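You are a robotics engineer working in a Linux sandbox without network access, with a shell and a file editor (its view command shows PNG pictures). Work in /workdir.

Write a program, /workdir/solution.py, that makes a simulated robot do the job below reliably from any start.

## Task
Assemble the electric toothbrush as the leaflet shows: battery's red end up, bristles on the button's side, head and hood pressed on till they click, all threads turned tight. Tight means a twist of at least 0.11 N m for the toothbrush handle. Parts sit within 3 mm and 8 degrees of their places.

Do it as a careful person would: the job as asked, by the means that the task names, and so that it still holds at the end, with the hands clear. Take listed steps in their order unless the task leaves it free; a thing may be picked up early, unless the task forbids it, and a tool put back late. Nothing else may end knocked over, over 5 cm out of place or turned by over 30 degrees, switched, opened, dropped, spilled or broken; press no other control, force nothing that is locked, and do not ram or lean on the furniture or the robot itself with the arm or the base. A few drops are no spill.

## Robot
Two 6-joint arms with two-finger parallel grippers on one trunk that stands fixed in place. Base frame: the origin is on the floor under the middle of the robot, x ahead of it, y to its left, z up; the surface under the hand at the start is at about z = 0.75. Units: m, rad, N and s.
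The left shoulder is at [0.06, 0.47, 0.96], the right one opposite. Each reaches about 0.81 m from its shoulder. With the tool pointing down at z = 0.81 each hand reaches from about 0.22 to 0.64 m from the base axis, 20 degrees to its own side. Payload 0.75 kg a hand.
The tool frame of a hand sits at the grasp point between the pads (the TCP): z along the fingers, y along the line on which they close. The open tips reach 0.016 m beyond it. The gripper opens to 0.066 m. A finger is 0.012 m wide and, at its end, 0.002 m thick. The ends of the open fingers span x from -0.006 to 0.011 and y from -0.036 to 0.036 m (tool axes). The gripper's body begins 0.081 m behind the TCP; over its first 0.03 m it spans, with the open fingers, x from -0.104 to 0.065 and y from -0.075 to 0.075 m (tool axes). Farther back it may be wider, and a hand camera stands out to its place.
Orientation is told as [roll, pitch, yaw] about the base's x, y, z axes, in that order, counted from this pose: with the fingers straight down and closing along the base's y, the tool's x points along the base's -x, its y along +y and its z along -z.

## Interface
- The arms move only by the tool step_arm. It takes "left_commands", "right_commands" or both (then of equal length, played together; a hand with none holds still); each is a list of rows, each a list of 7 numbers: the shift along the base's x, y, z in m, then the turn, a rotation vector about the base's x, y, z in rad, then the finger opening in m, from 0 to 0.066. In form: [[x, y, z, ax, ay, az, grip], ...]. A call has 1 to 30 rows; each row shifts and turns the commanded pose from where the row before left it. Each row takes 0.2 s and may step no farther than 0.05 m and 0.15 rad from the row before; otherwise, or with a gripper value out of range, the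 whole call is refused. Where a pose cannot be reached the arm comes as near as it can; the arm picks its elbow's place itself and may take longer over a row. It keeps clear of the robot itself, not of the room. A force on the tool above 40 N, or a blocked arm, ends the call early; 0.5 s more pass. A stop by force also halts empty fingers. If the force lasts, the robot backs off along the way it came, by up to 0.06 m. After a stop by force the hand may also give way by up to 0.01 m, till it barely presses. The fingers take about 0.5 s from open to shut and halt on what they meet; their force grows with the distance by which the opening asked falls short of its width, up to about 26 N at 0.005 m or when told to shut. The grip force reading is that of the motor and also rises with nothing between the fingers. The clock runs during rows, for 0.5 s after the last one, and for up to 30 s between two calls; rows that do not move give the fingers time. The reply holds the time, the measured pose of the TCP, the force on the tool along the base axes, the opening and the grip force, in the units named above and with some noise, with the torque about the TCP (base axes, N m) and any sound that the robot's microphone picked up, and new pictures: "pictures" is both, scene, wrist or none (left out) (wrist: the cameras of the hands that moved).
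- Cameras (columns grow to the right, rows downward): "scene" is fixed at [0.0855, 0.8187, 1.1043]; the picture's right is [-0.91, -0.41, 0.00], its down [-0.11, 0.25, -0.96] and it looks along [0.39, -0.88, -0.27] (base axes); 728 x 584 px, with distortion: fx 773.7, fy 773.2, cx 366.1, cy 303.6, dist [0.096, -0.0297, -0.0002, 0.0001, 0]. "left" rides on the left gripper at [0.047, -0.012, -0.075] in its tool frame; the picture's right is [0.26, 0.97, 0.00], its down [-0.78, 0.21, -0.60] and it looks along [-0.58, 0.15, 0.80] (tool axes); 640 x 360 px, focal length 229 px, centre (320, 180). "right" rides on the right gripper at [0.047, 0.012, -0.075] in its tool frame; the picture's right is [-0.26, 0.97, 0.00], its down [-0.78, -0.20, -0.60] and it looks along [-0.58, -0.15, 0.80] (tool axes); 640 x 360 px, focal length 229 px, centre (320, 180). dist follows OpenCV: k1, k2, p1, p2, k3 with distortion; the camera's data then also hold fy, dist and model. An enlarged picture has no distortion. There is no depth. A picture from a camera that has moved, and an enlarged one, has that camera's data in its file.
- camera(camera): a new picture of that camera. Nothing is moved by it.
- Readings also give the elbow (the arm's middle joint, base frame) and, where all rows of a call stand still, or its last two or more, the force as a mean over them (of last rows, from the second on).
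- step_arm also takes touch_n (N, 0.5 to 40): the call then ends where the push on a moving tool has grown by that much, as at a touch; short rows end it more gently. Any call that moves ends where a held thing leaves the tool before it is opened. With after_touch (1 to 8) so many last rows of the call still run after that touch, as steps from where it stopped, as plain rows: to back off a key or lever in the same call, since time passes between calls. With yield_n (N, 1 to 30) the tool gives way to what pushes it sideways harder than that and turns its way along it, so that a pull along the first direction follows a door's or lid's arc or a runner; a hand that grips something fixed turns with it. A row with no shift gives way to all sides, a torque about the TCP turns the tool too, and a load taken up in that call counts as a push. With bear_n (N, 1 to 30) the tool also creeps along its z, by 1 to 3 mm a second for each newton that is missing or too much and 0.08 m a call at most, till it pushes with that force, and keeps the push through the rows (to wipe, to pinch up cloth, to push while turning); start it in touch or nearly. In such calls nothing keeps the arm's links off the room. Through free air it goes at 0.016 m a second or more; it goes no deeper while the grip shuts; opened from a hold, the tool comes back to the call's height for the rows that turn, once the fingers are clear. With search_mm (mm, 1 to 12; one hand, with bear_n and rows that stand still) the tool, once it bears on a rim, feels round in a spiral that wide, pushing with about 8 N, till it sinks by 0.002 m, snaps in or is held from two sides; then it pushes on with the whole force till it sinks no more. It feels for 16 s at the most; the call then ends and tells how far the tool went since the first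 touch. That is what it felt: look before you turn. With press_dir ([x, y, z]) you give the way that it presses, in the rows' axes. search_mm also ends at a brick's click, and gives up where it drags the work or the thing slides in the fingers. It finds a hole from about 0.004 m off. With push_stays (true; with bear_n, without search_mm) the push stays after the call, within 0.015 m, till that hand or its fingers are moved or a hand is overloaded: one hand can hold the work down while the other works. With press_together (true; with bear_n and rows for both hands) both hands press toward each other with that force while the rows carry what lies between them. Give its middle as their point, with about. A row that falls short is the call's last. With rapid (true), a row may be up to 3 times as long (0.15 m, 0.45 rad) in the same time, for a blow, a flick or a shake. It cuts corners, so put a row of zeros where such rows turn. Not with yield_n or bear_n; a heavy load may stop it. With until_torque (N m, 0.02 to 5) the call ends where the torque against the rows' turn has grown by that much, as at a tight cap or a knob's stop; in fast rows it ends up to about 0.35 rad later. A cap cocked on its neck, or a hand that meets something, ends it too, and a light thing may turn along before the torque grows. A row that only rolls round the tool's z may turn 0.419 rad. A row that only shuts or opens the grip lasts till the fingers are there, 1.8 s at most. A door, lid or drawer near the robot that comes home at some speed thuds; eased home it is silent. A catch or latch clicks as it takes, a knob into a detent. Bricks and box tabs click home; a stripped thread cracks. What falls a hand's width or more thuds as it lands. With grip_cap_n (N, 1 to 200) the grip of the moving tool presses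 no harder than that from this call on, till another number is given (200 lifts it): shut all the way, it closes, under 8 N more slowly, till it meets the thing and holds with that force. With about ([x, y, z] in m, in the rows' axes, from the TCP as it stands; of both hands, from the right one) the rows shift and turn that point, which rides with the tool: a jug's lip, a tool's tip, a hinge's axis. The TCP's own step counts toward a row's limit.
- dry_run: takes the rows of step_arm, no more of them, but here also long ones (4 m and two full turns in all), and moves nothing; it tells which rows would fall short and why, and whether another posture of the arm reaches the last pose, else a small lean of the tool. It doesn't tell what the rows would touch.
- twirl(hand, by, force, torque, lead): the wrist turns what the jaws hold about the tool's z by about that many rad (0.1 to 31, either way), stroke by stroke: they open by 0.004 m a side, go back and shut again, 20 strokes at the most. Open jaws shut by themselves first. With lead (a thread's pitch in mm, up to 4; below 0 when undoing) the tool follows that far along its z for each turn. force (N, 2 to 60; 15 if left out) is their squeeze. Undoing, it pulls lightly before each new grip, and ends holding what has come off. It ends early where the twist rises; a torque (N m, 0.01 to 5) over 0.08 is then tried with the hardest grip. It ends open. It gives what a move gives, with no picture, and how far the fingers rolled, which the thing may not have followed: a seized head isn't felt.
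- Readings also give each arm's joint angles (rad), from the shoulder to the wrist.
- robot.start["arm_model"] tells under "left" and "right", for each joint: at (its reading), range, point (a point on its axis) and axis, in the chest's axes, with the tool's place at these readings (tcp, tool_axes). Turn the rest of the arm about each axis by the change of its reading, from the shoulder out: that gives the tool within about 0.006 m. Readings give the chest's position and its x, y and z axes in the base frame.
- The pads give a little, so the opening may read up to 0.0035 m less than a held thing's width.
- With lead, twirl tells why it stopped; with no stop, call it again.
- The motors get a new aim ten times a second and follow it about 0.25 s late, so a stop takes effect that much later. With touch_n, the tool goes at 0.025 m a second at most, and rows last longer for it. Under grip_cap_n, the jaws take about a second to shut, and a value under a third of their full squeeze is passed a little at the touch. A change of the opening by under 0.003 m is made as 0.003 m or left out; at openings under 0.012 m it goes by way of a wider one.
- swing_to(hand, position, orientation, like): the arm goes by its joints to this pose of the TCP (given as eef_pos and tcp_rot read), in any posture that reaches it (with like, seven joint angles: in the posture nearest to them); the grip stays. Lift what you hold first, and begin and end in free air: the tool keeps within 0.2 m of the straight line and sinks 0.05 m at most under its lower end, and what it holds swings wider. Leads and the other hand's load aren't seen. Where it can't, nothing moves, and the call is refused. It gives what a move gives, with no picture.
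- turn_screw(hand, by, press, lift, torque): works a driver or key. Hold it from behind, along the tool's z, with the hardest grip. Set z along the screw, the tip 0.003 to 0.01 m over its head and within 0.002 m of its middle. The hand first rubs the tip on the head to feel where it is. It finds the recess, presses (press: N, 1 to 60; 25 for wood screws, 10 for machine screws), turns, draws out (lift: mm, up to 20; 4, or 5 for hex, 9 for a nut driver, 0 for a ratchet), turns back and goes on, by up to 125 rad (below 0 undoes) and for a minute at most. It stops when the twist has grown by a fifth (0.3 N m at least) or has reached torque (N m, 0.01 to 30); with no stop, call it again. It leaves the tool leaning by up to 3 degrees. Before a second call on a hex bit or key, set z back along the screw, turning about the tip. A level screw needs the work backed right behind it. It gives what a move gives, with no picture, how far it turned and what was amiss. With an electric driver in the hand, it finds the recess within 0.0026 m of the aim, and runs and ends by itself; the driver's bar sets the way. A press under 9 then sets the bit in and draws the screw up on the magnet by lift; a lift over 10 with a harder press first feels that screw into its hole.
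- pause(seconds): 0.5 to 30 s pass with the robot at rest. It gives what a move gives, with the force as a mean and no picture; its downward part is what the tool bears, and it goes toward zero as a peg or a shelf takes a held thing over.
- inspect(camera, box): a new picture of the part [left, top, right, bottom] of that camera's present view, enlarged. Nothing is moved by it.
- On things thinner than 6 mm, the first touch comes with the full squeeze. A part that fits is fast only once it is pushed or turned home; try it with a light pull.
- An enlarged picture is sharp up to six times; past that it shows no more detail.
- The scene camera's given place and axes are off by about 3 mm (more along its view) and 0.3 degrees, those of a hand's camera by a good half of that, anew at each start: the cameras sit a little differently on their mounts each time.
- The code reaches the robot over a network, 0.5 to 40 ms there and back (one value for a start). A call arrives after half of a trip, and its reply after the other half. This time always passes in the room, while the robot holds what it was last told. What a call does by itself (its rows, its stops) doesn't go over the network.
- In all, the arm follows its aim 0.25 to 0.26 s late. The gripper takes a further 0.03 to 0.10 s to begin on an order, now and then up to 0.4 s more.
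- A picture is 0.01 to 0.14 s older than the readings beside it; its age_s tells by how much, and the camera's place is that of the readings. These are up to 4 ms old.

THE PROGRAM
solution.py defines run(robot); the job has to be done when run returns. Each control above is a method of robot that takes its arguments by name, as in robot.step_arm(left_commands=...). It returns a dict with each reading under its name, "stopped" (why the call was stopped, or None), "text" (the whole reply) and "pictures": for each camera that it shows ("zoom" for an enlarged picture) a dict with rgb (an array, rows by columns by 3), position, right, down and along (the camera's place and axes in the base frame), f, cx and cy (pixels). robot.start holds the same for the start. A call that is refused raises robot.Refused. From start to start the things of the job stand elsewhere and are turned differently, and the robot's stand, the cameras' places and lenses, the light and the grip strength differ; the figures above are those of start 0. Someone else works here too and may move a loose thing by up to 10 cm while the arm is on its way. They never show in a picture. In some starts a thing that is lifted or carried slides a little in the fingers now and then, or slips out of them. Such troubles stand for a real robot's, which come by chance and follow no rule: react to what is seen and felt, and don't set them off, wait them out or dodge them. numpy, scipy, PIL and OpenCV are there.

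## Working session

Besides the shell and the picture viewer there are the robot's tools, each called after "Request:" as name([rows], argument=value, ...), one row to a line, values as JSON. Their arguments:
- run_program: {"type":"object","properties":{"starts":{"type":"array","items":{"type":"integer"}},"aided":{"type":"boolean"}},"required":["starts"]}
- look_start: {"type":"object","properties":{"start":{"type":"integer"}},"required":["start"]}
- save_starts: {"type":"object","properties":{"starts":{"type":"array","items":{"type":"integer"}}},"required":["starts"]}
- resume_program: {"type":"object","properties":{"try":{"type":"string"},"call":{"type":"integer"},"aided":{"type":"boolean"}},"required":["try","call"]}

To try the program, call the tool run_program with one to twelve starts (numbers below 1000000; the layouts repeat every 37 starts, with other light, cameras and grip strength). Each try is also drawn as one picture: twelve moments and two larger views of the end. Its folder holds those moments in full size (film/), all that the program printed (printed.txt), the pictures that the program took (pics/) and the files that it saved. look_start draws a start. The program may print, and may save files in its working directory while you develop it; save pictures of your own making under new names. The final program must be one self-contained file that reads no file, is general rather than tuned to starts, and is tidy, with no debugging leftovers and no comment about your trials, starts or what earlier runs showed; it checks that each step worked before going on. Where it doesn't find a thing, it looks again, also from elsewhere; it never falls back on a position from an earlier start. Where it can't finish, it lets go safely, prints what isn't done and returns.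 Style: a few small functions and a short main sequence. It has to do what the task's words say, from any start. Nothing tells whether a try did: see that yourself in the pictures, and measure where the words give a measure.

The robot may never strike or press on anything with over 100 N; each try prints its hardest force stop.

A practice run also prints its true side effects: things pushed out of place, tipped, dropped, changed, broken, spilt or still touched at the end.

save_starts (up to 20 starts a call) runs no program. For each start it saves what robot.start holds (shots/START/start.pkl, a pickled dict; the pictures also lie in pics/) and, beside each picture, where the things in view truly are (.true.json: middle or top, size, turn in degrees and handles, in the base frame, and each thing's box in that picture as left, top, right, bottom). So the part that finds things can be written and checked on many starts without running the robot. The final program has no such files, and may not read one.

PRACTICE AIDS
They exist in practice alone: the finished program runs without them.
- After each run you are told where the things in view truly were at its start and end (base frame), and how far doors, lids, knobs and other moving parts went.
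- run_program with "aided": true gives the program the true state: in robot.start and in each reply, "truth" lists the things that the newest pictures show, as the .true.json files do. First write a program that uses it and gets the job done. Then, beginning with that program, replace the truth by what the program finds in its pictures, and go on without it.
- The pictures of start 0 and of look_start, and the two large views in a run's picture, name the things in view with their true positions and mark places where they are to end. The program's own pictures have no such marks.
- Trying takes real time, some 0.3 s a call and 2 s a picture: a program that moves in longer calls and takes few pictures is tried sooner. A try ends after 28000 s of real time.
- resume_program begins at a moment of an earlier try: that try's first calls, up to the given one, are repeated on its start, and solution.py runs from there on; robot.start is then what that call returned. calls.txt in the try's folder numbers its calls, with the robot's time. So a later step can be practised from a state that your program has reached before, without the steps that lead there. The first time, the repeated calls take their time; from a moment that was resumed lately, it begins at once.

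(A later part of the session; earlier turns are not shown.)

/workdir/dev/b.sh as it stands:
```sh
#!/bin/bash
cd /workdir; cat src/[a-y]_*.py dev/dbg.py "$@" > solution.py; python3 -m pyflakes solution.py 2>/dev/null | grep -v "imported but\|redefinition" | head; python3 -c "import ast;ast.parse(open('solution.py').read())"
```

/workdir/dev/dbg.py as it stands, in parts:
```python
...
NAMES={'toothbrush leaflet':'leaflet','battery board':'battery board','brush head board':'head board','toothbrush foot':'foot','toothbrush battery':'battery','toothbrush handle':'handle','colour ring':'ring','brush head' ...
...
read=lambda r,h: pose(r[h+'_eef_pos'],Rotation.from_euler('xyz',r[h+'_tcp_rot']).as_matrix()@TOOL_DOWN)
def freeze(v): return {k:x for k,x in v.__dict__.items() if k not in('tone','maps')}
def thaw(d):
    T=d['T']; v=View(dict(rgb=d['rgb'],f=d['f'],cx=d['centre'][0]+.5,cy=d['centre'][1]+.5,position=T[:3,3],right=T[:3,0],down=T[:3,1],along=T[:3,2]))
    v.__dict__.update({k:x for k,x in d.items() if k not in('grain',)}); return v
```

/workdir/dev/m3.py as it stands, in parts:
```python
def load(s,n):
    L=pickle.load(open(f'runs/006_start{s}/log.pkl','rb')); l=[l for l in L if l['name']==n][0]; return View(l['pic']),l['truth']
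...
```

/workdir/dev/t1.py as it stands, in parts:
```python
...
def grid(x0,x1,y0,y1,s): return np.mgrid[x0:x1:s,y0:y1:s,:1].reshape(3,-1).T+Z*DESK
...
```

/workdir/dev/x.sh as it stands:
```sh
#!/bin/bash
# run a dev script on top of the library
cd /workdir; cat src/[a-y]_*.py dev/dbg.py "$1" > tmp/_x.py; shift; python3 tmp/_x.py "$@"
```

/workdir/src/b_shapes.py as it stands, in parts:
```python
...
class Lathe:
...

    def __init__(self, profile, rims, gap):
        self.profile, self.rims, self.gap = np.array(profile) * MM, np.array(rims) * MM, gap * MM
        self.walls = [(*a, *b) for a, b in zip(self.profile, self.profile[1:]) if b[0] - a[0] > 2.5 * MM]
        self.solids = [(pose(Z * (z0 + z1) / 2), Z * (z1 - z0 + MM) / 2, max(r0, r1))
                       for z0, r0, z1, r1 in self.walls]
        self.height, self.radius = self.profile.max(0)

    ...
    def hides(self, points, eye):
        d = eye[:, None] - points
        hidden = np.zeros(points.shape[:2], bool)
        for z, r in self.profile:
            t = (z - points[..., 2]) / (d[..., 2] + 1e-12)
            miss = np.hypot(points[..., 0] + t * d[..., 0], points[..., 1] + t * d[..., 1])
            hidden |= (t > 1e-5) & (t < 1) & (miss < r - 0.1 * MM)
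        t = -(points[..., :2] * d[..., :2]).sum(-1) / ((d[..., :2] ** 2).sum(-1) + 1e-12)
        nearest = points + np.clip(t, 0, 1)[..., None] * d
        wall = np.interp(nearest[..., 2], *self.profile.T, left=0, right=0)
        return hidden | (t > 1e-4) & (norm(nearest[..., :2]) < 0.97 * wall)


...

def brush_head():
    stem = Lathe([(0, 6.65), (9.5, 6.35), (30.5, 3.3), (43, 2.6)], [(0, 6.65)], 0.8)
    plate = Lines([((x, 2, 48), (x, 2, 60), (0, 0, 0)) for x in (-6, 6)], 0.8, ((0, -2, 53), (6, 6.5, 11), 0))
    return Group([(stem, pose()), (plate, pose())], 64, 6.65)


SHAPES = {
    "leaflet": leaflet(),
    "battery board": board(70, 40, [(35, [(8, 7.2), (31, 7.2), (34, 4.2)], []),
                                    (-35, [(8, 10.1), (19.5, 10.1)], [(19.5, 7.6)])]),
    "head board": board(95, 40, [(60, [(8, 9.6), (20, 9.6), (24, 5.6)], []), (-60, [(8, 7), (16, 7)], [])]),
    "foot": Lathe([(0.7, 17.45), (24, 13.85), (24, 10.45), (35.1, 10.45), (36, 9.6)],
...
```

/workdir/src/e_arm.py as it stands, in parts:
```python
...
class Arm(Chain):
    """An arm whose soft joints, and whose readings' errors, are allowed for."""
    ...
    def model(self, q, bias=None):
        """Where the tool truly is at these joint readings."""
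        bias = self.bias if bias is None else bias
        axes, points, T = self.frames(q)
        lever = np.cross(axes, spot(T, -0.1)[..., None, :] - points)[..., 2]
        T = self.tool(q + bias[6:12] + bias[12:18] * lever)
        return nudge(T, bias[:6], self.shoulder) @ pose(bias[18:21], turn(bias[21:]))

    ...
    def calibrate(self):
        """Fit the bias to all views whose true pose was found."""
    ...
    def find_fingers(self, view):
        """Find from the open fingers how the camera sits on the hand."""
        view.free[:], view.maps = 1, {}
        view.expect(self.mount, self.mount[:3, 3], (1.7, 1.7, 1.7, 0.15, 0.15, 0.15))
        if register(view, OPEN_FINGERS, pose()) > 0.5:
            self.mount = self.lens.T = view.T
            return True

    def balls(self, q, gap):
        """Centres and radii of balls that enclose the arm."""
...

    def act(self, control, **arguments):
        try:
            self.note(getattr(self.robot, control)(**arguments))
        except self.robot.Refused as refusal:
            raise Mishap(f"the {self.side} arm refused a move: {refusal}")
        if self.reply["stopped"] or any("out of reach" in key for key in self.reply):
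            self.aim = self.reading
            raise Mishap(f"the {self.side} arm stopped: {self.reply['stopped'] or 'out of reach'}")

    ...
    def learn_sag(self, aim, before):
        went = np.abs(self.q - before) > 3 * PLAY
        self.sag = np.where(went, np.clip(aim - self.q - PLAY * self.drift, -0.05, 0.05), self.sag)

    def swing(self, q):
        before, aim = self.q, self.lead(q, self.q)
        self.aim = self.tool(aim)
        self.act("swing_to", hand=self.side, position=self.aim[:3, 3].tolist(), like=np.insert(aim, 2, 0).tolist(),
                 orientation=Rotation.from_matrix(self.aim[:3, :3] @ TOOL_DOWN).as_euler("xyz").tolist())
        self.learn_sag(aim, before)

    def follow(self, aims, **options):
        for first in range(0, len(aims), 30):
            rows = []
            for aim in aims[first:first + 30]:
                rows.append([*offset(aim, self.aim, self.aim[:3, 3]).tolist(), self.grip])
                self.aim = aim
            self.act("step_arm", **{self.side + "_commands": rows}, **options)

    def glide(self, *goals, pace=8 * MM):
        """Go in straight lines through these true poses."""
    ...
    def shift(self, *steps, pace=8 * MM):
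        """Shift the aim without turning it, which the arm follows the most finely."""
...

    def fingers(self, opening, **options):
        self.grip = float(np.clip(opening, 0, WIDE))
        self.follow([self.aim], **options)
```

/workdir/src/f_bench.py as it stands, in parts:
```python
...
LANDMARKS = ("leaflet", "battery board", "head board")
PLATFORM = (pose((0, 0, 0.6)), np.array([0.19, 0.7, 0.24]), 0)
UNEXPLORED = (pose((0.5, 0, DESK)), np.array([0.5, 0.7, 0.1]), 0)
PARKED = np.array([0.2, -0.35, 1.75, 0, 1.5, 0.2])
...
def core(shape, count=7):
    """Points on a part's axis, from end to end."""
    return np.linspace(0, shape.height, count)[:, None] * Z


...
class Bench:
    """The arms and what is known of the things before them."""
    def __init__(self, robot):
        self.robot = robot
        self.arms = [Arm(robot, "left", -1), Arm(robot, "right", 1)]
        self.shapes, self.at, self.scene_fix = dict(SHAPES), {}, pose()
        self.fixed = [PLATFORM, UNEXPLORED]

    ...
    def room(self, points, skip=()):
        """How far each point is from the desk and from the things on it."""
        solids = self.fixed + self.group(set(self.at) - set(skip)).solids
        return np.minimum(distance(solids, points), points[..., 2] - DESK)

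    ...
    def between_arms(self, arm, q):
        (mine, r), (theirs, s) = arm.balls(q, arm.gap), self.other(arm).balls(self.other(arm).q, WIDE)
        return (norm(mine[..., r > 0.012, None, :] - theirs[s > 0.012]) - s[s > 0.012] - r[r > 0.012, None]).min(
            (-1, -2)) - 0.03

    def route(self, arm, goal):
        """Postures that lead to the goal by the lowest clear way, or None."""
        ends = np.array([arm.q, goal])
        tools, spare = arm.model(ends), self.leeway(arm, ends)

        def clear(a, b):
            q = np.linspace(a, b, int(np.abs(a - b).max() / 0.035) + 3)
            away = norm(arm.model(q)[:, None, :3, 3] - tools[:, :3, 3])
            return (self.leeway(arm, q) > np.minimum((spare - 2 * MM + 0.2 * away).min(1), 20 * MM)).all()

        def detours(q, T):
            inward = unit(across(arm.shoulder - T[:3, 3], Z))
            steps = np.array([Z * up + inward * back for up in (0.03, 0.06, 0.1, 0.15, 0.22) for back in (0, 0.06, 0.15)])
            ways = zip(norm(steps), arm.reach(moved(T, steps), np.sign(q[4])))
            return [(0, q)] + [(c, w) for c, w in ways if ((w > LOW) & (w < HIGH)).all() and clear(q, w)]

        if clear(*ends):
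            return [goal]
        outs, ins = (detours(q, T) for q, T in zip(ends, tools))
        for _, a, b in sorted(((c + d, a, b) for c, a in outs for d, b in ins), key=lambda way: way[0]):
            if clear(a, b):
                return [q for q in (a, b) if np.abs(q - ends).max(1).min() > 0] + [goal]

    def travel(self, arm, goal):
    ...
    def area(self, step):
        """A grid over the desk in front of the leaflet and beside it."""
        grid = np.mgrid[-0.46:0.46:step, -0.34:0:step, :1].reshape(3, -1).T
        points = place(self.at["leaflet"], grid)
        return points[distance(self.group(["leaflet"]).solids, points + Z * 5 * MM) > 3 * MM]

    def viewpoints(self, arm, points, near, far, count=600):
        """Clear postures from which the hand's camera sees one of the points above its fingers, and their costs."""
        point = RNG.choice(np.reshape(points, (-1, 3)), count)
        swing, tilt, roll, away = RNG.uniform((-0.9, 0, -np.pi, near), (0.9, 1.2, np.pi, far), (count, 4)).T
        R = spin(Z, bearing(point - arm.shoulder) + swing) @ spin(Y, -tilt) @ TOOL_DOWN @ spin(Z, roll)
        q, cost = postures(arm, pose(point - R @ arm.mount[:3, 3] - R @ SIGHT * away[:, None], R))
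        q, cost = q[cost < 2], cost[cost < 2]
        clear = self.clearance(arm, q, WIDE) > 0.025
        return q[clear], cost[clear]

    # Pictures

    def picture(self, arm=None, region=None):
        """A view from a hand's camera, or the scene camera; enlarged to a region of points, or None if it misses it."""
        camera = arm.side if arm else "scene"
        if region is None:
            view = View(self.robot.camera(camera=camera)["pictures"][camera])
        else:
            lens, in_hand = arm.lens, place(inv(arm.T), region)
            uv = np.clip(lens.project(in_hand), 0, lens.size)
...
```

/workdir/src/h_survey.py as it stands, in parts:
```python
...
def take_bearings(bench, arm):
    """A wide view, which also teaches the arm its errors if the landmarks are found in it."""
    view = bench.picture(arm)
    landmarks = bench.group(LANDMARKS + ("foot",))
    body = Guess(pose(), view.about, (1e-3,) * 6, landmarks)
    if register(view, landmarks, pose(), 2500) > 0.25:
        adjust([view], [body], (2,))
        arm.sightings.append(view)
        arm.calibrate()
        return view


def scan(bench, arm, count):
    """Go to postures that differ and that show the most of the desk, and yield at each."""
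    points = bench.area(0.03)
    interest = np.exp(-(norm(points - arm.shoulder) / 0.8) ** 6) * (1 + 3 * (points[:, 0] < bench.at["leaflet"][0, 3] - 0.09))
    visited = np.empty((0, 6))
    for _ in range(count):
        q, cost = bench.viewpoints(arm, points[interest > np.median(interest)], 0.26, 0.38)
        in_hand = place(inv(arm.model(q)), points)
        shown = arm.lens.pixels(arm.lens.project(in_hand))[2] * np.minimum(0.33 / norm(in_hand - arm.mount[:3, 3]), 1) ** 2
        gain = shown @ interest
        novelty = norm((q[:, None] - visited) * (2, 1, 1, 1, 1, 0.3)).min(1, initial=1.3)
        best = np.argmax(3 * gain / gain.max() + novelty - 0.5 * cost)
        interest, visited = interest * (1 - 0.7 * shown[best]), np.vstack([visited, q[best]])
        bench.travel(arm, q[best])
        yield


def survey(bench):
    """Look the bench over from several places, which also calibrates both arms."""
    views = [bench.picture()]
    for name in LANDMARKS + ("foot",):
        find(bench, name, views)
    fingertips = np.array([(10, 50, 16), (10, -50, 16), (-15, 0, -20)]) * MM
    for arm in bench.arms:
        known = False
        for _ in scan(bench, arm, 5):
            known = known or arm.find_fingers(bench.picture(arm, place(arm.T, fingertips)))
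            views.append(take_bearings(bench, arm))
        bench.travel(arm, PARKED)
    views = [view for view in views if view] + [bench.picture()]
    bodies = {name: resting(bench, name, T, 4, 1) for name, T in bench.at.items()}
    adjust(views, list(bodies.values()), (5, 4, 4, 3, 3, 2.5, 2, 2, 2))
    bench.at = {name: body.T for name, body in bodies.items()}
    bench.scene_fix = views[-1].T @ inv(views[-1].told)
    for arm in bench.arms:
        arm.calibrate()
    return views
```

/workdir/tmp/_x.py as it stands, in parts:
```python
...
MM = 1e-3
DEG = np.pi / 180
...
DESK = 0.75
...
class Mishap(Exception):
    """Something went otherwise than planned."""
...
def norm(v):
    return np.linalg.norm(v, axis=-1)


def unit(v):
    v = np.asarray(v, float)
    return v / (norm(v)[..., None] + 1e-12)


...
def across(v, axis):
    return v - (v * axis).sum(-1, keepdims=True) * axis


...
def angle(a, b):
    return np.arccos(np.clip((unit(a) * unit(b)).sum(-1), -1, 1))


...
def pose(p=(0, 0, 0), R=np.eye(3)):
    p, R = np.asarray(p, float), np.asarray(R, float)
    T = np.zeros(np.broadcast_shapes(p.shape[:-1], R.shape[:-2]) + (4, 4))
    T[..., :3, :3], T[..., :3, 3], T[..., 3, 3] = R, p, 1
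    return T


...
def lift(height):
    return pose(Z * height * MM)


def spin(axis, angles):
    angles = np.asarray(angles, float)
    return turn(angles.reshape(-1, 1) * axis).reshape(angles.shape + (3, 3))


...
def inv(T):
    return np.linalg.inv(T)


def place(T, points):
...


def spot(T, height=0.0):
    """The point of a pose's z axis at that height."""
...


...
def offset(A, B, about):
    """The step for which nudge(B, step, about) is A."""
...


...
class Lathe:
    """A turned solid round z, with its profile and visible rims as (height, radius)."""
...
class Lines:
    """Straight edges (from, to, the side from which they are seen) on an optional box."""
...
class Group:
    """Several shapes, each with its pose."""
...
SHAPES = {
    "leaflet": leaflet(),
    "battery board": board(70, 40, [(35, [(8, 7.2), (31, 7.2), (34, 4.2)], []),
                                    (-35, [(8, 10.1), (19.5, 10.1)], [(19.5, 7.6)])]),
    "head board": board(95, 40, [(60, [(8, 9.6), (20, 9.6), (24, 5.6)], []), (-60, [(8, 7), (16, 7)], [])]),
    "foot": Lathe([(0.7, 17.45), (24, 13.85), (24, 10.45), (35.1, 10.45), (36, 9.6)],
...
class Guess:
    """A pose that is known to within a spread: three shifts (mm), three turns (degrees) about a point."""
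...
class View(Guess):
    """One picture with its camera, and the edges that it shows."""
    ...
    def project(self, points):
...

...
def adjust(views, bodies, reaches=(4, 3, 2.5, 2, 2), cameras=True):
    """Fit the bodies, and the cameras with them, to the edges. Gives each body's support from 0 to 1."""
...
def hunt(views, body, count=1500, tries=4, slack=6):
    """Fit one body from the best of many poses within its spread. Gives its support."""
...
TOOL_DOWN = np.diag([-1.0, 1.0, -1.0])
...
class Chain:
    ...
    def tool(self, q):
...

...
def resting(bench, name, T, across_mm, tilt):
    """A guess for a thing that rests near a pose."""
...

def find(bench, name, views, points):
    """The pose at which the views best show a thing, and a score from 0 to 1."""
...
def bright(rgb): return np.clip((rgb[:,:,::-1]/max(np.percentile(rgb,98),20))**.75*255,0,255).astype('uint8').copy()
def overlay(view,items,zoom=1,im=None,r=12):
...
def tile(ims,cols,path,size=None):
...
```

```bash
cd /workdir && python3 - <<'EOF'
s=open('src/e_arm.py').read()
s=s.replace('''        self.aim = self.tool(aim)
        self.act("swing_to", hand=self.side, position=self.aim[:3, 3].tolist(), like=np.insert(aim, 2, 0).tolist(),
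                 orientation=Rotation.from_matrix(self.aim[:3, :3] @ TOOL_DOWN).as_euler("xyz").tolist())
        self.learn_sag(aim, before)
''','''        T = self.tool(aim)
        self.act("swing_to", T, hand=self.side, position=T[:3, 3].tolist(), like=np.insert(aim, 2, 0).tolist(),
                 orientation=Rotation.from_matrix(T[:3, :3] @ TOOL_DOWN).as_euler("xyz").tolist())
        self.learn_sag(aim, before)
''')
s=s.replace('''    def act(self, control, **arguments):
''','''    def act(self, control, aim, **arguments):
''')
s=s.replace('''        if self.reply["stopped"] or any("out of reach" in key for key in self.reply):
            self.aim = self.reading
''','''        self.aim = aim
        if self.reply["stopped"] or any("out of reach" in key for key in self.reply):
            self.aim = self.reading
''')
s=s.replace('''            rows = []
            for aim in aims[first:first + 30]:
                rows.append([*offset(aim, self.aim, self.aim[:3, 3]).tolist(), self.grip])
                self.aim = aim
            self.act("step_arm", **{self.side + "_commands": rows}, **options)
''','''            way = [self.aim, *aims[first:first + 30]]
            rows = [[*offset(b, a, a[:3, 3]).tolist(), self.grip] for a, b in zip(way, way[1:])]
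            self.act("step_arm", way[-1], **{self.side + "_commands": rows}, **options)
''')
s=s.replace('''    def fingers(self, opening''','''    def advance(self, T, point, way, stride, give=3 * MM):
        """Go on along the way till the point is at its place in T, or lags by the give. Gives how far short it is."""
        lag, miss = 0, self.miss(T, point)
        for _ in range(40):
            left = miss @ way
            if left < 0.4 * MM or lag > give:
                break
            self.shift(way * min(left, stride) + 0.7 * across(miss, way))
            miss = self.miss(T, point)
            lag = max(0.8 * lag + min(left, stride) - (left - miss @ way), 0)
        return miss @ way

    def fingers(self, opening''')
open('src/e_arm.py','w').write(s)

s=open('src/f_bench.py').read()
s=s.replace('''PLATFORM = (pose((0, 0, 0.6)), np.array([0.19, 0.7, 0.24]), 0)
''','''STAND = [(pose((0, 0, 0.6)), np.array([0.19, 0.7, 0.24]), 0)] + [
    (pose((0.06, y, 0.9)), Z * 0.1, 0.09) for y in (0.47, -0.47)]
''')
s=s.replace('[PLATFORM, UNEXPLORED]','STAND + [UNEXPLORED]')
s=s.replace('''        if clear(*ends):
            return [goal]
''','''        if self.between_arms(arm, goal) < 0:
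            return None
        if clear(*ends):
            return [goal]
''')
s=s.replace('''    # Pictures
''','''    def in_sight(self, arm, eyes, point, skip):
        """Whether nothing but the skipped things lies between the point and each eye."""
        line = point + np.linspace(0.08, 1, 24)[:, None] * (eyes[:, None] - point)
        other = self.other(arm)
        centres, radii = other.balls(other.q, other.gap)
        return (self.room(line, skip) > MM).all(1) & (norm(line[:, :, None] - centres) > radii).all((1, 2))

    def watch(self, arm, point, near, far, merit, skip):
        """Bring the hand's camera to where it sees the point from the direction of most merit."""
        q, cost = self.viewpoints(arm, point, near, far, 2500)
        eyes = place(arm.model(q), arm.mount[:3, 3])
        cost += 0.2 * np.abs(q - arm.q).max(1) - merit(eyes - point) + 2 * ~self.in_sight(arm, eyes, point, skip)
        cost += 10 * (self.between_arms(arm, q) < 0.02)
        self.travel_to_any(arm, q[np.argsort(cost)[:4]])

    def travel_to_any(self, arm, goals):
        for goal in goals:
            try:
                return self.travel(arm, goal)
            except Mishap:
                pass
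        raise Mishap(f"the {arm.side} arm found no place to look from")

    # Pictures
''')
s=s.replace("RNG.uniform((-0.9, 0, -np.pi, near), (0.9, 1.2, np.pi, far), (count, 4)).T","RNG.uniform((-1.2, -0.2, -np.pi, near), (1.2, 1.5, np.pi, far), (count, 4)).T")
open('src/f_bench.py','w').write(s)

s=open('src/h_survey.py').read()
s=s.replace('''        best = np.argmax(3 * gain / gain.max() + novelty - 0.5 * cost)
        interest, visited = interest * (1 - 0.7 * shown[best]), np.vstack([visited, q[best]])
        bench.travel(arm, q[best])
''','''        best = np.argsort(0.5 * cost - 3 * gain / gain.max() - novelty)[:3]
        bench.travel_to_any(arm, q[best])
        interest, visited = interest * (1 - 0.7 * shown[best[0]]), np.vstack([visited, arm.q])
''')
a=s.index('def survey')
s=s[:a]+'''def grid(xs, ys, step):
    return np.mgrid[slice(*xs, step), slice(*ys, step), :1].reshape(3, -1).T + Z * DESK


def spot_landmarks(bench, views):
    """Note the leaflet, the boards and the foot where the views show them."""
    for name in ("leaflet", "head board", "battery board", "foot"):
        if name == "leaflet":
            points = grid((0.4, 0.85), (-0.35, 0.45), 0.011)
        else:
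            points = bench.area(4 * MM if name == "foot" else 8 * MM)
        score, T = find(bench, name, views, points)
        bench.at.pop(name, None)
        if score > 0.24:
            bench.at[name] = T
        elif name == "leaflet":
            return False
    return len(bench.at) > 2


def fit_together(bench, views):
    bodies = {name: resting(bench, name, T, 4, 1) for name, T in bench.at.items()}
    adjust(views, list(bodies.values()), (5, 4, 4, 3, 3, 2.5, 2, 2, 2))
    bench.at = {name: body.T for name, body in bodies.items()}


def survey(bench):
    """Look the bench over from several places, which also calibrates both arms."""
    for posture in (None, PARKED):
        for arm in bench.arms * (posture is not None):
            bench.travel(arm, posture)
        views = [bench.picture()]
        if spot_landmarks(bench, views):
            break
    else:
        raise Mishap("the leaflet and the boards are not to be seen")
    fingertips = np.array([(10, 50, 16), (10, -50, 16), (-15, 0, -20)]) * MM
    for arm in bench.arms:
        known = False
        for _ in scan(bench, arm, 5):
            known = known or arm.find_fingers(bench.picture(arm, place(arm.T, fingertips)))
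            views.append(take_bearings(bench, arm))
        bench.travel(arm, PARKED)
    views = [view for view in views[1:] if view] + [bench.picture()]
    fit_together(bench, views)
    spot_landmarks(bench, views)
    fit_together(bench, views)
    bench.scene_fix = views[-1].T @ inv(views[-1].told)
    for arm in bench.arms:
        arm.calibrate()
    return views
'''
open('src/h_survey.py','w').write(s)
EOF
cat >> dev/dbg.py <<'EOF'
def grid_near(c,r,s): return grid((c[0]-r,c[0]+r),(c[1]-r,c[1]+r),s)
class Counted:
    def __init__(s,robot): s.r=robot; s.n=0; s.Refused=robot.Refused; s.start=robot.start
    def __getattr__(s,k):
        f=getattr(s.r,k)
        def g(**a):
            s.n+=1; s.last=f(**a); return s.last
        return g
View.__getstate__=freeze
View.__setstate__=lambda s,d: s.__dict__.update(thaw(d).__dict__)
import copyreg, traceback
def _pk(o): return dict(o.__dict__)
def keep(bench,tag):
    r=bench.robot; d=dict(at=bench.at,scene_fix=bench.scene_fix,n=r.n,more={k:v for k,v in bench.__dict__.items() if k not in('robot','arms','shapes','at','scene_fix','fixed','dbg')},
        arms=[{k:(v if k!='sightings' else [dict(T=x.T,reading=x.reading,q=x.q,certainty=x.certainty) for x in v]) for k,v in a.__dict__.items() if k not in('robot','lens','reply')}|{'lens':freeze(a.lens)} for a in bench.arms])
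    pickle.dump(d,open(f'keep_{tag}.pkl','wb')); print(f'[{tag} @{r.n}]')
def restore(robot,path):
    import types
    d=pickle.load(open(path,'rb')); b=Bench.__new__(Bench); b.robot=robot; b.shapes=dict(SHAPES); b.at=d['at']; b.scene_fix=d['scene_fix']; b.fixed=list(STAND); b.arms=[]; b.__dict__.update(d['more']); robot.n=d['n']
    for x in d['arms']:
        a=Arm.__new__(Arm); a.__dict__.update(x); a.robot=robot; a.lens=thaw(x['lens']); a.sightings=[types.SimpleNamespace(**s) for s in x['sightings']]; b.arms.append(a)
    return b
def guarded(f):
    def run(robot):
        try: f(Counted(robot))
        except Exception as e: print('EXC',repr(e)[:300],[(t.name,t.lineno) for t in traceback.extract_tb(e.__traceback__)[-5:]])
    return run
def save_views(path,views,extra=None): pickle.dump(([freeze(v) for v in views],extra),open(path,'wb'))
def load_views(path):
    V,x=pickle.load(open(path,'rb')); return [thaw(v) for v in V],x
EOF
cat > dev/e8.py <<'EOF'
def main(robot):
    bench=Bench(robot); views=survey(bench); save_views('survey.pkl',views,dict(bench.at))
    th={NAMES[t['name']]:t for t in robot.start['truth'] if t['name'] in NAMES}
    for n in ('ring','battery','handle','hood'):
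        sc,T=find(bench,n,views,grid_near(th[n]['centre'],.02,.005) if n in th else bench.area(.005)); bench.at[n]=T
    bench.at['head']=bench.at['head board']@lift(8); bench.fixed=list(STAND)
    keep(bench,'survey'); out=[]
    for n,k in (('hood',3),('head',4),('handle',2)):
        T=bench.at[n]; sh=SHAPES[n]; c=spot(T,sh.height/2); arm=min(bench.arms,key=lambda a:norm(a.shoulder-c)); seen=[]
        for i in range(k):
            bench.watch(arm,c,.15,.2,lambda d: 2*np.min([angle(d,s) for s in seen]+[0*d[:,0]+1.2],0)+(1.5*(1-np.abs(unit(d)@T[:3,2]))),[n])
            seen.append(place(arm.T,arm.mount[:3,3])-c)
            v=bench.picture(arm,np.concatenate([place(T,core(sh,2)+d*sh.radius*1.5) for d in (X,-X,Y,-Y)]))
            out.append(v)
        bench.travel(arm,PARKED)
    save_views('close.pkl',out,bench.at)
run=guarded(main)
EOF
dev/b.sh dev/e8.py
```

```text
(no output)
```

Request:
run_program(starts=[37,42,49,52], aided=true)

```text
start 37: the program ran to its end; ended at 107 s after 51 calls; force stops 0; side effects: none; picture: runs/013_start37/film.png
truly, at the start (base frame, m): toothbrush foot middle [0.464, 0.158, 0.768], turned -78.0 degrees; toothbrush battery middle [0.513, 0.306, 0.757], turned -89.0 degrees; colour ring middle [0.433, 0.035, 0.77], turned -90.0 degrees; toothbrush handle middle [0.419, 0.353, 0.771], turned 163.0 degrees; brush head middle [0.432, -0.025, 0.79], turned -90.0 degrees; toothbrush hood middle [0.546, 0.041, 0.762], turned 170.0 degrees; brush head board middle [0.433, -0.025, 0.762], turned -90.0 degrees; battery board middle [0.446, 0.302, 0.767], turned -87.0 degrees; toothbrush leaflet middle [0.665, 0.14, 0.883], turned -90.0 degrees; right desk drawer middle [0.49, 0.147, 0.649], slid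 to 0.0 (shut 0.0, open 0.35)
truly, at the end (base frame, m): toothbrush foot middle [0.464, 0.158, 0.768], turned -78.0 degrees; toothbrush battery middle [0.513, 0.306, 0.757], turned -89.0 degrees; colour ring middle [0.433, 0.035, 0.77], turned -90.0 degrees; toothbrush handle middle [0.419, 0.353, 0.771], turned 163.0 degrees; brush head middle [0.432, -0.025, 0.79], turned -90.0 degrees; toothbrush hood middle [0.546, 0.041, 0.762], turned 170.0 degrees; battery board middle [0.446, 0.302, 0.767], turned -87.0 degrees
truly, parts that move: right desk drawer slides from 0 (shut) to 350 (open) mm: 0 at the start, 0 to 0 on the way, 0 at the end; left desk drawer slides from 0 (shut) to 350 (open) mm: 0 at the start, 0 to 0 on the way, 0 at the end
[survey @27]

start 42: the program ran to its end; ended at 113 s after 54 calls; force stops 0; side effects: none; picture: runs/013_start42/film.png
truly, at the start (base frame, m): toothbrush foot middle [0.369, -0.039, 0.768], turned -75.0 degrees; toothbrush battery middle [0.357, 0.152, 0.783], turned 74.0 degrees; colour ring middle [0.384, -0.124, 0.77], turned -90.0 degrees; toothbrush handle middle [0.33, 0.083, 0.771], turned -3.0 degrees; brush head middle [0.383, -0.184, 0.79], turned -90.0 degrees; toothbrush hood middle [0.299, -0.263, 0.762], turned -7.0 degrees; toothbrush leaflet middle [0.549, 0.005, 0.883], turned -87.0 degrees; battery board middle [0.359, 0.145, 0.767], turned -85.0 degrees; brush head board middle [0.384, -0.184, 0.762], turned -90.0 degrees; hand soap pump middle [0.726, -0.186, 0.937], slid to -0.0 (shut 0.0, open 0.013); hand soap bottle collar middle [0.734, -0.193, 0.836], turned -132.0 degrees; pointed cap middle [0.727, -0.065, 0.841], turned -90.0 degrees; hand soap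 bottle middle [0.734, -0.193, 0.828], turned -132.0 degrees; round cap middle [0.733, -0.099, 0.829], turned -82.0 degrees; saline bottle middle [0.727, -0.065, 0.787], turned -90.0 degrees; cooling lotion bottle middle [0.733, -0.099, 0.788], turned -82.0 degrees
truly, at the end (base frame, m): toothbrush foot middle [0.369, -0.039, 0.768], turned -75.0 degrees; toothbrush battery middle [0.357, 0.152, 0.783], turned 74.0 degrees; colour ring middle [0.384, -0.124, 0.77], turned -90.0 degrees; toothbrush handle middle [0.33, 0.083, 0.771], turned -3.0 degrees; brush head middle [0.383, -0.184, 0.79], turned -90.0 degrees; toothbrush hood middle [0.299, -0.263, 0.762], turned -7.0 degrees; brush head board middle [0.384, -0.184, 0.762], turned -90.0 degrees
truly, parts that move: hand soap pump slides from 0 (shut) to 13 (open) mm: -0 at the start, -0 to -0 on the way, -0 at the end; right desk drawer slides from 0 (shut) to 350 (open) mm: 0 at the start, 0 to 0 on the way, 0 at the end
[survey @27]

start 49: the program ran to its end; ended at 118 s after 57 calls; force stops 0; side effects: none; picture: runs/013_start49/film.png
truly, at the start (base frame, m): toothbrush foot middle [0.515, -0.012, 0.768], turned -79.0 degrees; toothbrush battery middle [0.429, 0.125, 0.783], turned -31.0 degrees; colour ring middle [0.474, -0.092, 0.77], turned -94.0 degrees; toothbrush handle middle [0.481, 0.13, 0.771], turned -130.0 degrees; brush head middle [0.469, -0.152, 0.79], turned -94.0 degrees; toothbrush hood middle [0.507, -0.153, 0.77], turned -111.0 degrees; battery board middle [0.461, 0.14, 0.767], turned -118.0 degrees; brush head board middle [0.47, -0.152, 0.762], turned -94.0 degrees; toothbrush leaflet middle [0.665, -0.01, 0.883], turned -90.0 degrees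; right desk drawer middle [0.49, -0.003, 0.649], slid to 0.0 (shut 0.0, open 0.35)
truly, at the end (base frame, m): toothbrush foot middle [0.515, -0.012, 0.768], turned -79.0 degrees; toothbrush battery middle [0.429, 0.125, 0.783], turned -31.0 degrees; colour ring middle [0.474, -0.092, 0.77], turned -94.0 degrees; toothbrush handle middle [0.481, 0.13, 0.771], turned -130.0 degrees; brush head middle [0.469, -0.152, 0.79], turned -94.0 degrees; toothbrush hood middle [0.507, -0.153, 0.77], turned -111.0 degrees
truly, parts that move: right desk drawer slides from 0 (shut) to 350 (open) mm: 0 at the start, 0 to 0 on the way, 0 at the end
[survey @27]

start 52: the program ran to its end; ended at 109 s after 51 calls; force stops 0; side effects: none; picture: runs/013_start52/film.png
truly, at the start (base frame, m): toothbrush foot middle [0.435, 0.048, 0.768], turned -86.0 degrees; toothbrush battery middle [0.467, 0.122, 0.775], turned 140.0 degrees; colour ring middle [0.431, -0.054, 0.77], turned -84.0 degrees; toothbrush handle middle [0.286, 0.186, 0.763], turned -161.0 degrees; brush head middle [0.437, -0.114, 0.79], turned -84.0 degrees; toothbrush hood middle [0.412, -0.151, 0.77], turned 16.0 degrees; battery board middle [0.431, 0.216, 0.767], turned -88.0 degrees; brush head board middle [0.438, -0.114, 0.762], turned -84.0 degrees; toothbrush leaflet middle [0.608, 0.07, 0.883], turned -91.0 degrees; right desk drawer middle [0.44, 0.047, 0.649], slid to 0.0 (shut 0.0, open 0.35)
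truly, at the end (base frame, m): toothbrush foot middle [0.435, 0.048, 0.768], turned -86.0 degrees; toothbrush battery middle [0.467, 0.122, 0.775], turned 140.0 degrees; colour ring middle [0.431, -0.054, 0.77], turned -84.0 degrees; toothbrush handle middle [0.286, 0.186, 0.763], turned -161.0 degrees; brush head middle [0.437, -0.114, 0.79], turned -84.0 degrees; toothbrush hood middle [0.412, -0.151, 0.77], turned 16.0 degrees; battery board middle [0.431, 0.216, 0.767], turned -88.0 degrees
truly, parts that move: right desk drawer slides from 0 (shut) to 350 (open) mm: 0 at the start, 0 to 0 on the way, 0 at the end; left desk drawer slides from 0 (shut) to 350 (open) mm: 0 at the start, 0 to 0 on the way, 0 at the end; laptop lid turns from 0 (shut) to 135 (open) degrees: -0 at the start, -0 to -0 on the way, -0 at the end; hand soap pump slides from 0 (shut) to 13 (open) mm: -0 at the start, -0 to -0 on the way, -0 at the end
[survey @26]
```

```bash
cd /workdir && cat > dev/t.py <<'EOF'
ims=[];im2=[]
def crop(v,T,sh,W=480,H=200,span=.110):
    # rectified strip along the axis
    c=spot(T,sh.height/2); side=unit(np.cross(T[:3,2],v.T[:3,3]-c))
    b,a=np.mgrid[:H,:W]; P=c+((a-W/2)[...,None]*T[:3,2]+(b-H/2)[...,None]*side)*span/W
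    return cv2.remap(bright(v.rgb),v.project(P).astype('f4'),None,cv2.INTER_CUBIC)
for s in (37,42,49,52):
    V,at=load_views(f'runs/013_start{s}/close.pkl')
    ims+=[crop(v,at['hood'],SHAPES['hood'],H=170) for v in V[:3]]
    im2+=[crop(v,at['head'],SHAPES['head'],W=400,H=130,span=.08) for v in V[3:7]]
    if s in(37,49): ims+=[crop(v,at['handle'],SHAPES['handle'],span=.13,H=170) for v in V[7:]]+[ims[0]*0]
tile(ims,3,'tmp/a.png'); tile(im2,4,'tmp/b.png')
EOF
dev/x.sh dev/t.py
```

```text
(no output)
```

View /workdir/tmp/a.png

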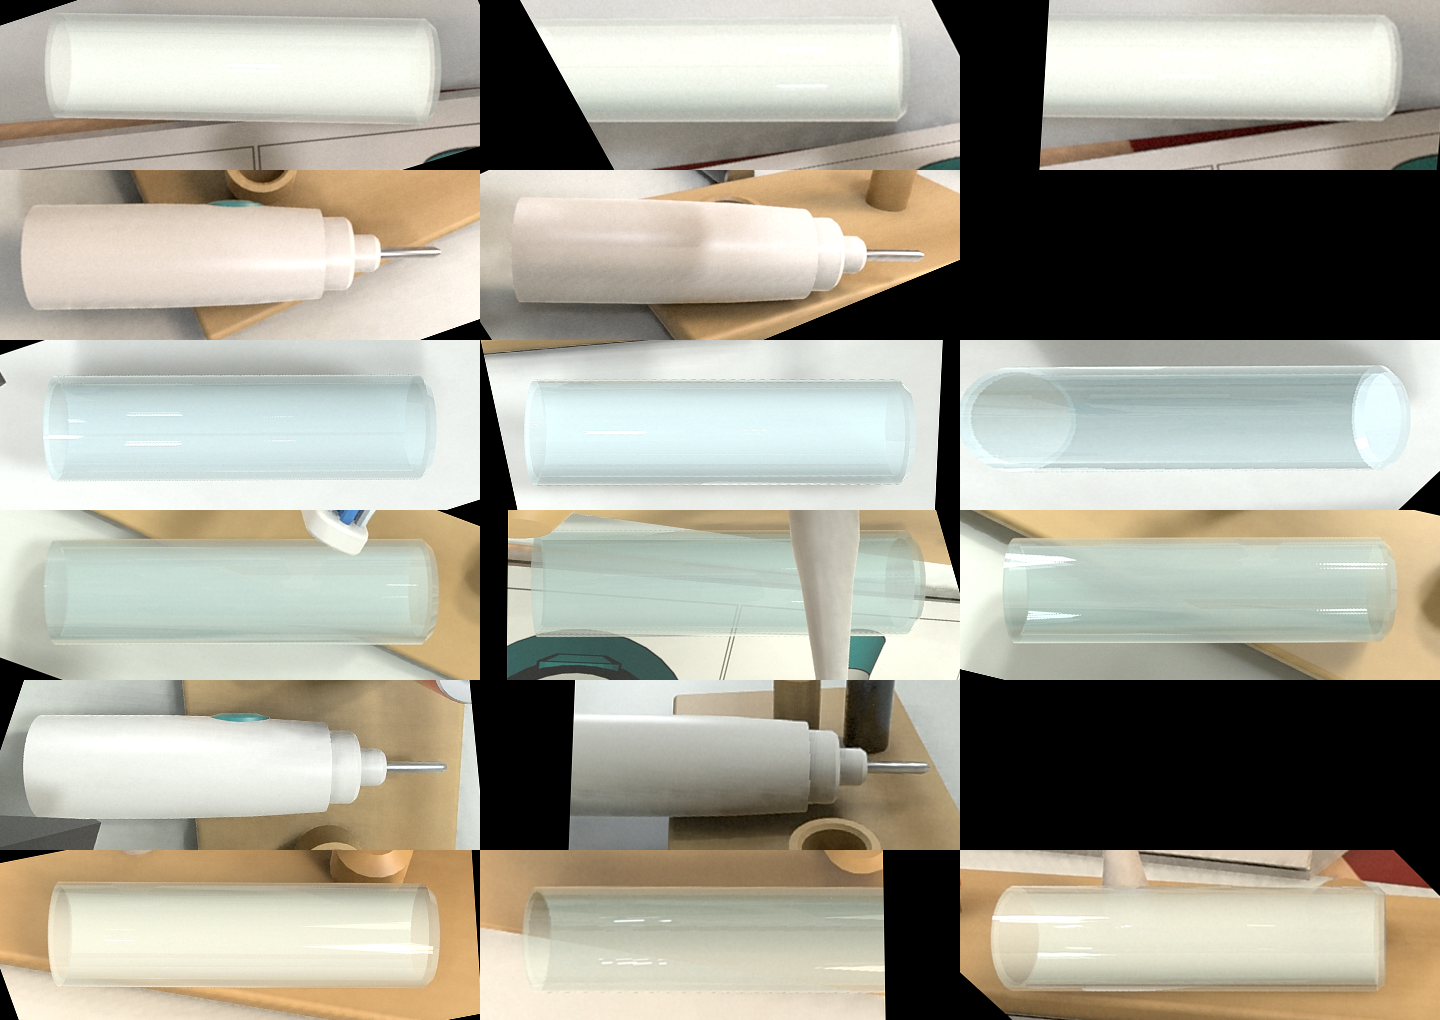

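View /workdir/tmp/b.png

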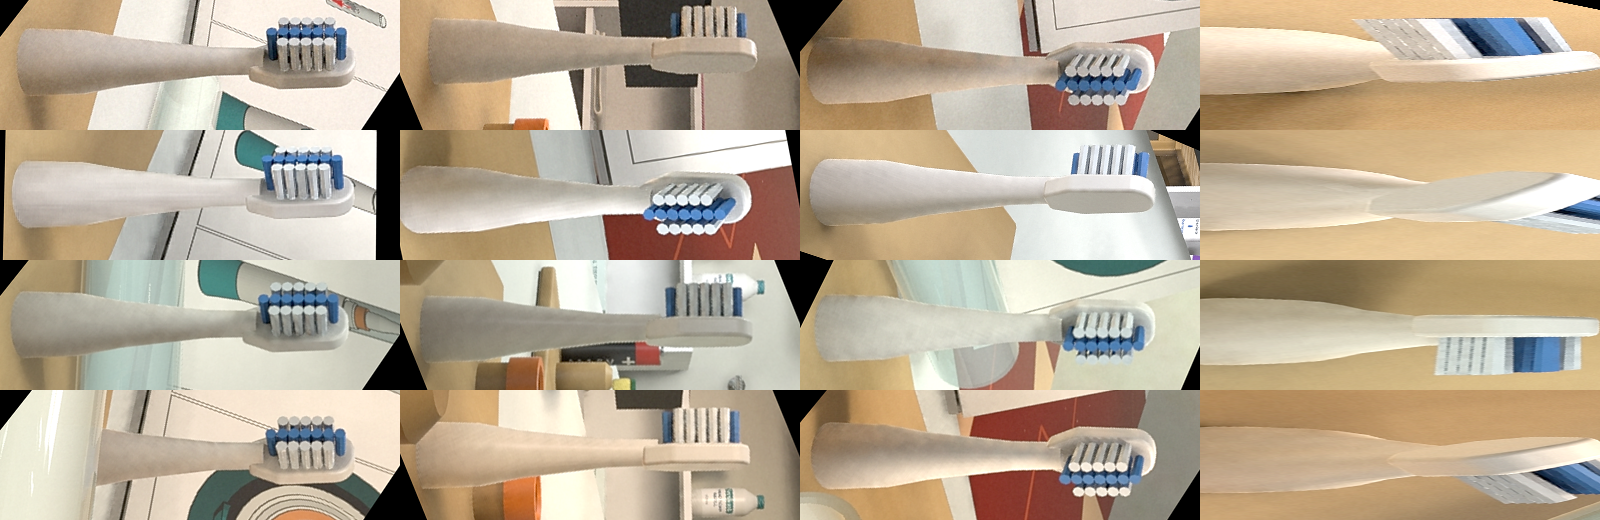

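```bash
cd /workdir && cat > dev/t.py <<'EOF'
def head(P):
    w,yb,yf,z0,z1,c0,c1,yt,xo,zb0,zb1,zw0,zw1,r0,zk,rk,zm,rm,rt=P
    stem=Lathe([(0,r0),(zk,rk),(zm,rm),(z0,rt)],[(0,r0)],.8)
    e=[]
    for s in (1,-1):
        for y,n in ((yb,1),(yf,-1)):
            e+=[((s*w,y,z0+c0),(s*w,y,z1-c1),(s,n,0))]
        e+=[((s*xo,yt,zw0),(s*xo,yt,zw1),(s,-1,0)),((s*1,yt,zw0),(s*1,yt,zw1),(s*.0,-1,0))]
    e+=[((0,yf-1,zb0),(0,yt,zb0),(0,0,0)),((0,yf-1,zb1),(0,yt,zb1),(0,0,0)),((0,yf,z1),(0,yb,z1),(0,0,0))]
    return Group([(stem,pose()),(Lines(e,.8),pose())],64,6.65)
P=np.array([6,2.8,-1.2,43.5,64.5,5,3,-9,4.2,46,62.5,48.5,60,6.65,9.5,6.35,30.5,3.3,2.6])
D=[]
for s in (37,42,49,52):
    V,at=load_views(f'runs/013_start{s}/close.pkl'); V=V[3:7]
    b=Guess(at['head'],spot(at['head']),(1,1,.3,.1,.1,1),Lathe([(0,6.65),(9.5,6.35),(30.5,3.3),(43,2.6)],[(0,6.65)],.8))
    hb=Guess(at['head board'],spot(at['head']),(.1,.1,.1,.1,.1,.1),SHAPES['head board'])
    print(adjust(V,[b,hb],(16,12,8,6,4,3,3,2,2))); D.append((V,b.T))
def ortho(v,T,o,a,b,W=300,H=200,k=10):
    j,i=np.mgrid[:H,:W]; P=(o+(i/k+38)[...,None]*a+((j-H/2)/k)[...,None]*b)*MM
    im=cv2.remap(bright(v.rgb),v.project(place(T,P.reshape(-1,3))).reshape(H,W,2).astype('f4'),None,cv2.INTER_CUBIC)
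    im[::50,::4]=(0,0,255); im[::4,20::50]=(0,0,255); return im
ims=[]
for V,T in D[1:]:
    for v in V[:3]:
        e=place(inv(T),v.T[:3,3])-Z*.055; print((unit(e)).round(2),end=' ')
        ims+=[ortho(v,T,0*X,Z,Y),ortho(v,T,-9*Y if e[1]<0 else 3*Y,Z,X)]
tile(ims,6,'tmp/a.png')
EOF
dev/x.sh dev/t.py
```

```text
[0.58  0.545]
[0.664 0.588]
[0.594 0.488]
[0.536 0.385]
[ 0.79 -0.6   0.12] [-0.32 -0.88  0.34] [0.85 0.46 0.26] [ 0.6  -0.8   0.06] [ 0.96  0.26 -0.05] [-0.45 -0.89  0.09] [ 0.53 -0.85  0.05] [ 0.98  0.18 -0.06] [-0.55 -0.81  0.19] 
```

View /workdir/tmp/a.png

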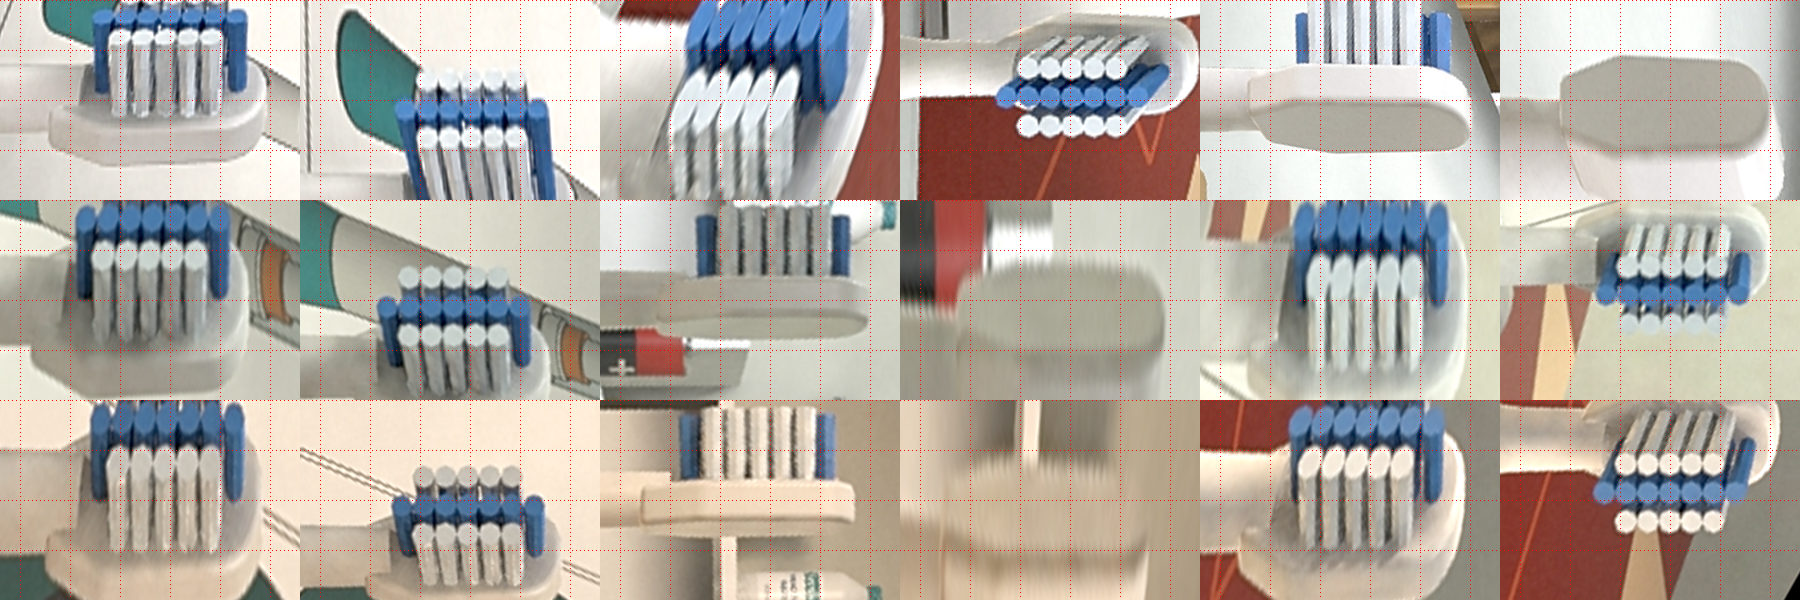

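```bash
cd /workdir && python3 - <<'EOF'
s=open('src/b_shapes.py').read()
a=s.index('def brush_head'); b=s.index('SHAPES = {')
s=s[:a]+'''def brush_head():
    """The bristles point along -y."""
    stem = Lathe([(0, 6.65), (9.5, 6.35), (30.5, 3.3), (42.8, 2.6)], [(0, 6.65)], 0.8)
    edges = [((0, -3, z), (0, -8.5, z), (0, 0, 0)) for z in (46.5, 62)]
    for side in (1, -1):
        edges += [((4.7 * side, y, 48.5), (4.7 * side, y, 60.5), (side, y / 1.6, 0)) for y in (-1.6, 1.6)]
        edges += [((x * side, -8.5, 49), (x * side, -8.5, 59.5), (0.5 * side, -1, 0)) for x in (1, 3.9)]
    return Group([(stem, pose()), (Lines(edges, 0.6, ((0, -3.4, 53.5), (4.8, 5.1, 10.5), 0)), pose())], 64, 6.65)


'''+s[b:]
s=s.replace('''    def __init__(self, profile, rims, gap):
        self.profile, self.rims, self.gap = np.array(profile) * MM, np.array(rims) * MM, gap * MM
''','''    def __init__(self, profile, rims, gap, opaque=True):
        self.profile, self.rims, self.gap, self.opaque = np.array(profile) * MM, np.array(rims) * MM, gap * MM, opaque
''')
s=s.replace('''        hidden = np.zeros(points.shape[:2], bool)
        for z, r in self.profile:''','''        hidden = np.zeros(points.shape[:2], bool)
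        if not self.opaque:
            return hidden
        for z, r in self.profile:''')
open('src/b_shapes.py','w').write(s)
EOF
cat > dev/t.py <<'EOF'
ims=[]
for s in (37,42,49,52):
    V,at=load_views(f'runs/013_start{s}/close.pkl'); out=[]
    for v in V[3:7]:
        b=Guess(at['head'],spot(at['head']),(2,2,1,.3,.3,8),SHAPES['head']); sp=hunt([v],b,1500,4,6)
        out.append(f'{sp:.2f} {offset(b.T,at["head"],b.about)[5]/DEG:.1f}')
        if v is not V[6]:
            im=overlay(v,[(SHAPES['head'],b.T)]); ims.append(im)
    print(s,out)
    T=at['hood']; F=T@lift(84)@pose(R=spin(X,np.pi))
    for nm,sh in (('opaque',SHAPES['hood']),('glass',Lathe([(0,12),(82.4,12),(84,10.5)],[(0,12),(82.4,12),(84,10.5)],1.4,False)),('glass2',Lathe([(0,12),(82.4,12),(84,10.5)],[(0,12),(0,10.5),(82.4,12),(84,10.5)],1.4,False)),('glass3',Lathe([(0,12),(82.4,12),(84,10.5)],[(0,12),(0,10.5),(82.4,12),(82.4,10.5),(84,10.5)],1.4,False))):
        out=[]
        for v in V[:3]:
            r=[]
            for U in (T,F):
                b=Guess(U,spot(U,.042),(2,2,2,2,2,2),sh); r.append(hunt([v],b,1500,6,6))
            out.append(f'{r[0]:.2f}/{r[1]:.2f}')
        print('  ',nm,out)
tile(ims,4,'tmp/a.png',(450,260))
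EOF
dev/x.sh dev/t.py
```

```text
37 ['0.53 1.6', '0.50 6.9', '0.56 -0.8', '0.43 0.0']
   opaque ['0.63/0.55', '0.43/0.46', '0.29/0.28']
   glass ['0.52/0.47', '0.38/0.40', '0.45/0.46']
   glass2 ['0.46/0.41', '0.37/0.37', '0.27/0.38']
   glass3 ['0.41/0.35', '0.35/0.36', '0.24/0.25']
42 ['0.56 -1.2', '0.65 -0.1', '0.47 6.3', '0.48 0.9']
   opaque ['0.66/0.61', '0.64/0.56', '0.64/0.63']
   glass ['0.57/0.54', '0.55/0.47', '0.57/0.54']
   glass2 ['0.52/0.47', '0.50/0.42', '0.50/0.49']
   glass3 ['0.46/0.43', '0.44/0.40', '0.46/0.46']
49 ['0.57 -0.4', '0.57 4.5', '0.54 -0.5', '0.57 -7.0']
   opaque ['0.57/0.49', '0.52/0.45', '0.68/0.62']
   glass ['0.50/0.44', '0.45/0.38', '0.59/0.55']
   glass2 ['0.46/0.39', '0.43/0.36', '0.56/0.49']
   glass3 ['0.40/0.36', '0.39/0.36', '0.50/0.47']
52 ['0.48 0.1', '0.51 7.4', '0.55 -1.4', '0.53 -9.3']
   opaque ['0.68/0.62', '0.55/0.54', '0.62/0.56']
   glass ['0.59/0.54', '0.57/0.49', '0.61/0.50']
   glass2 ['0.53/0.49', '0.52/0.49', '0.54/0.50']
   glass3 ['0.47/0.45', '0.52/0.47', '0.54/0.47']
```

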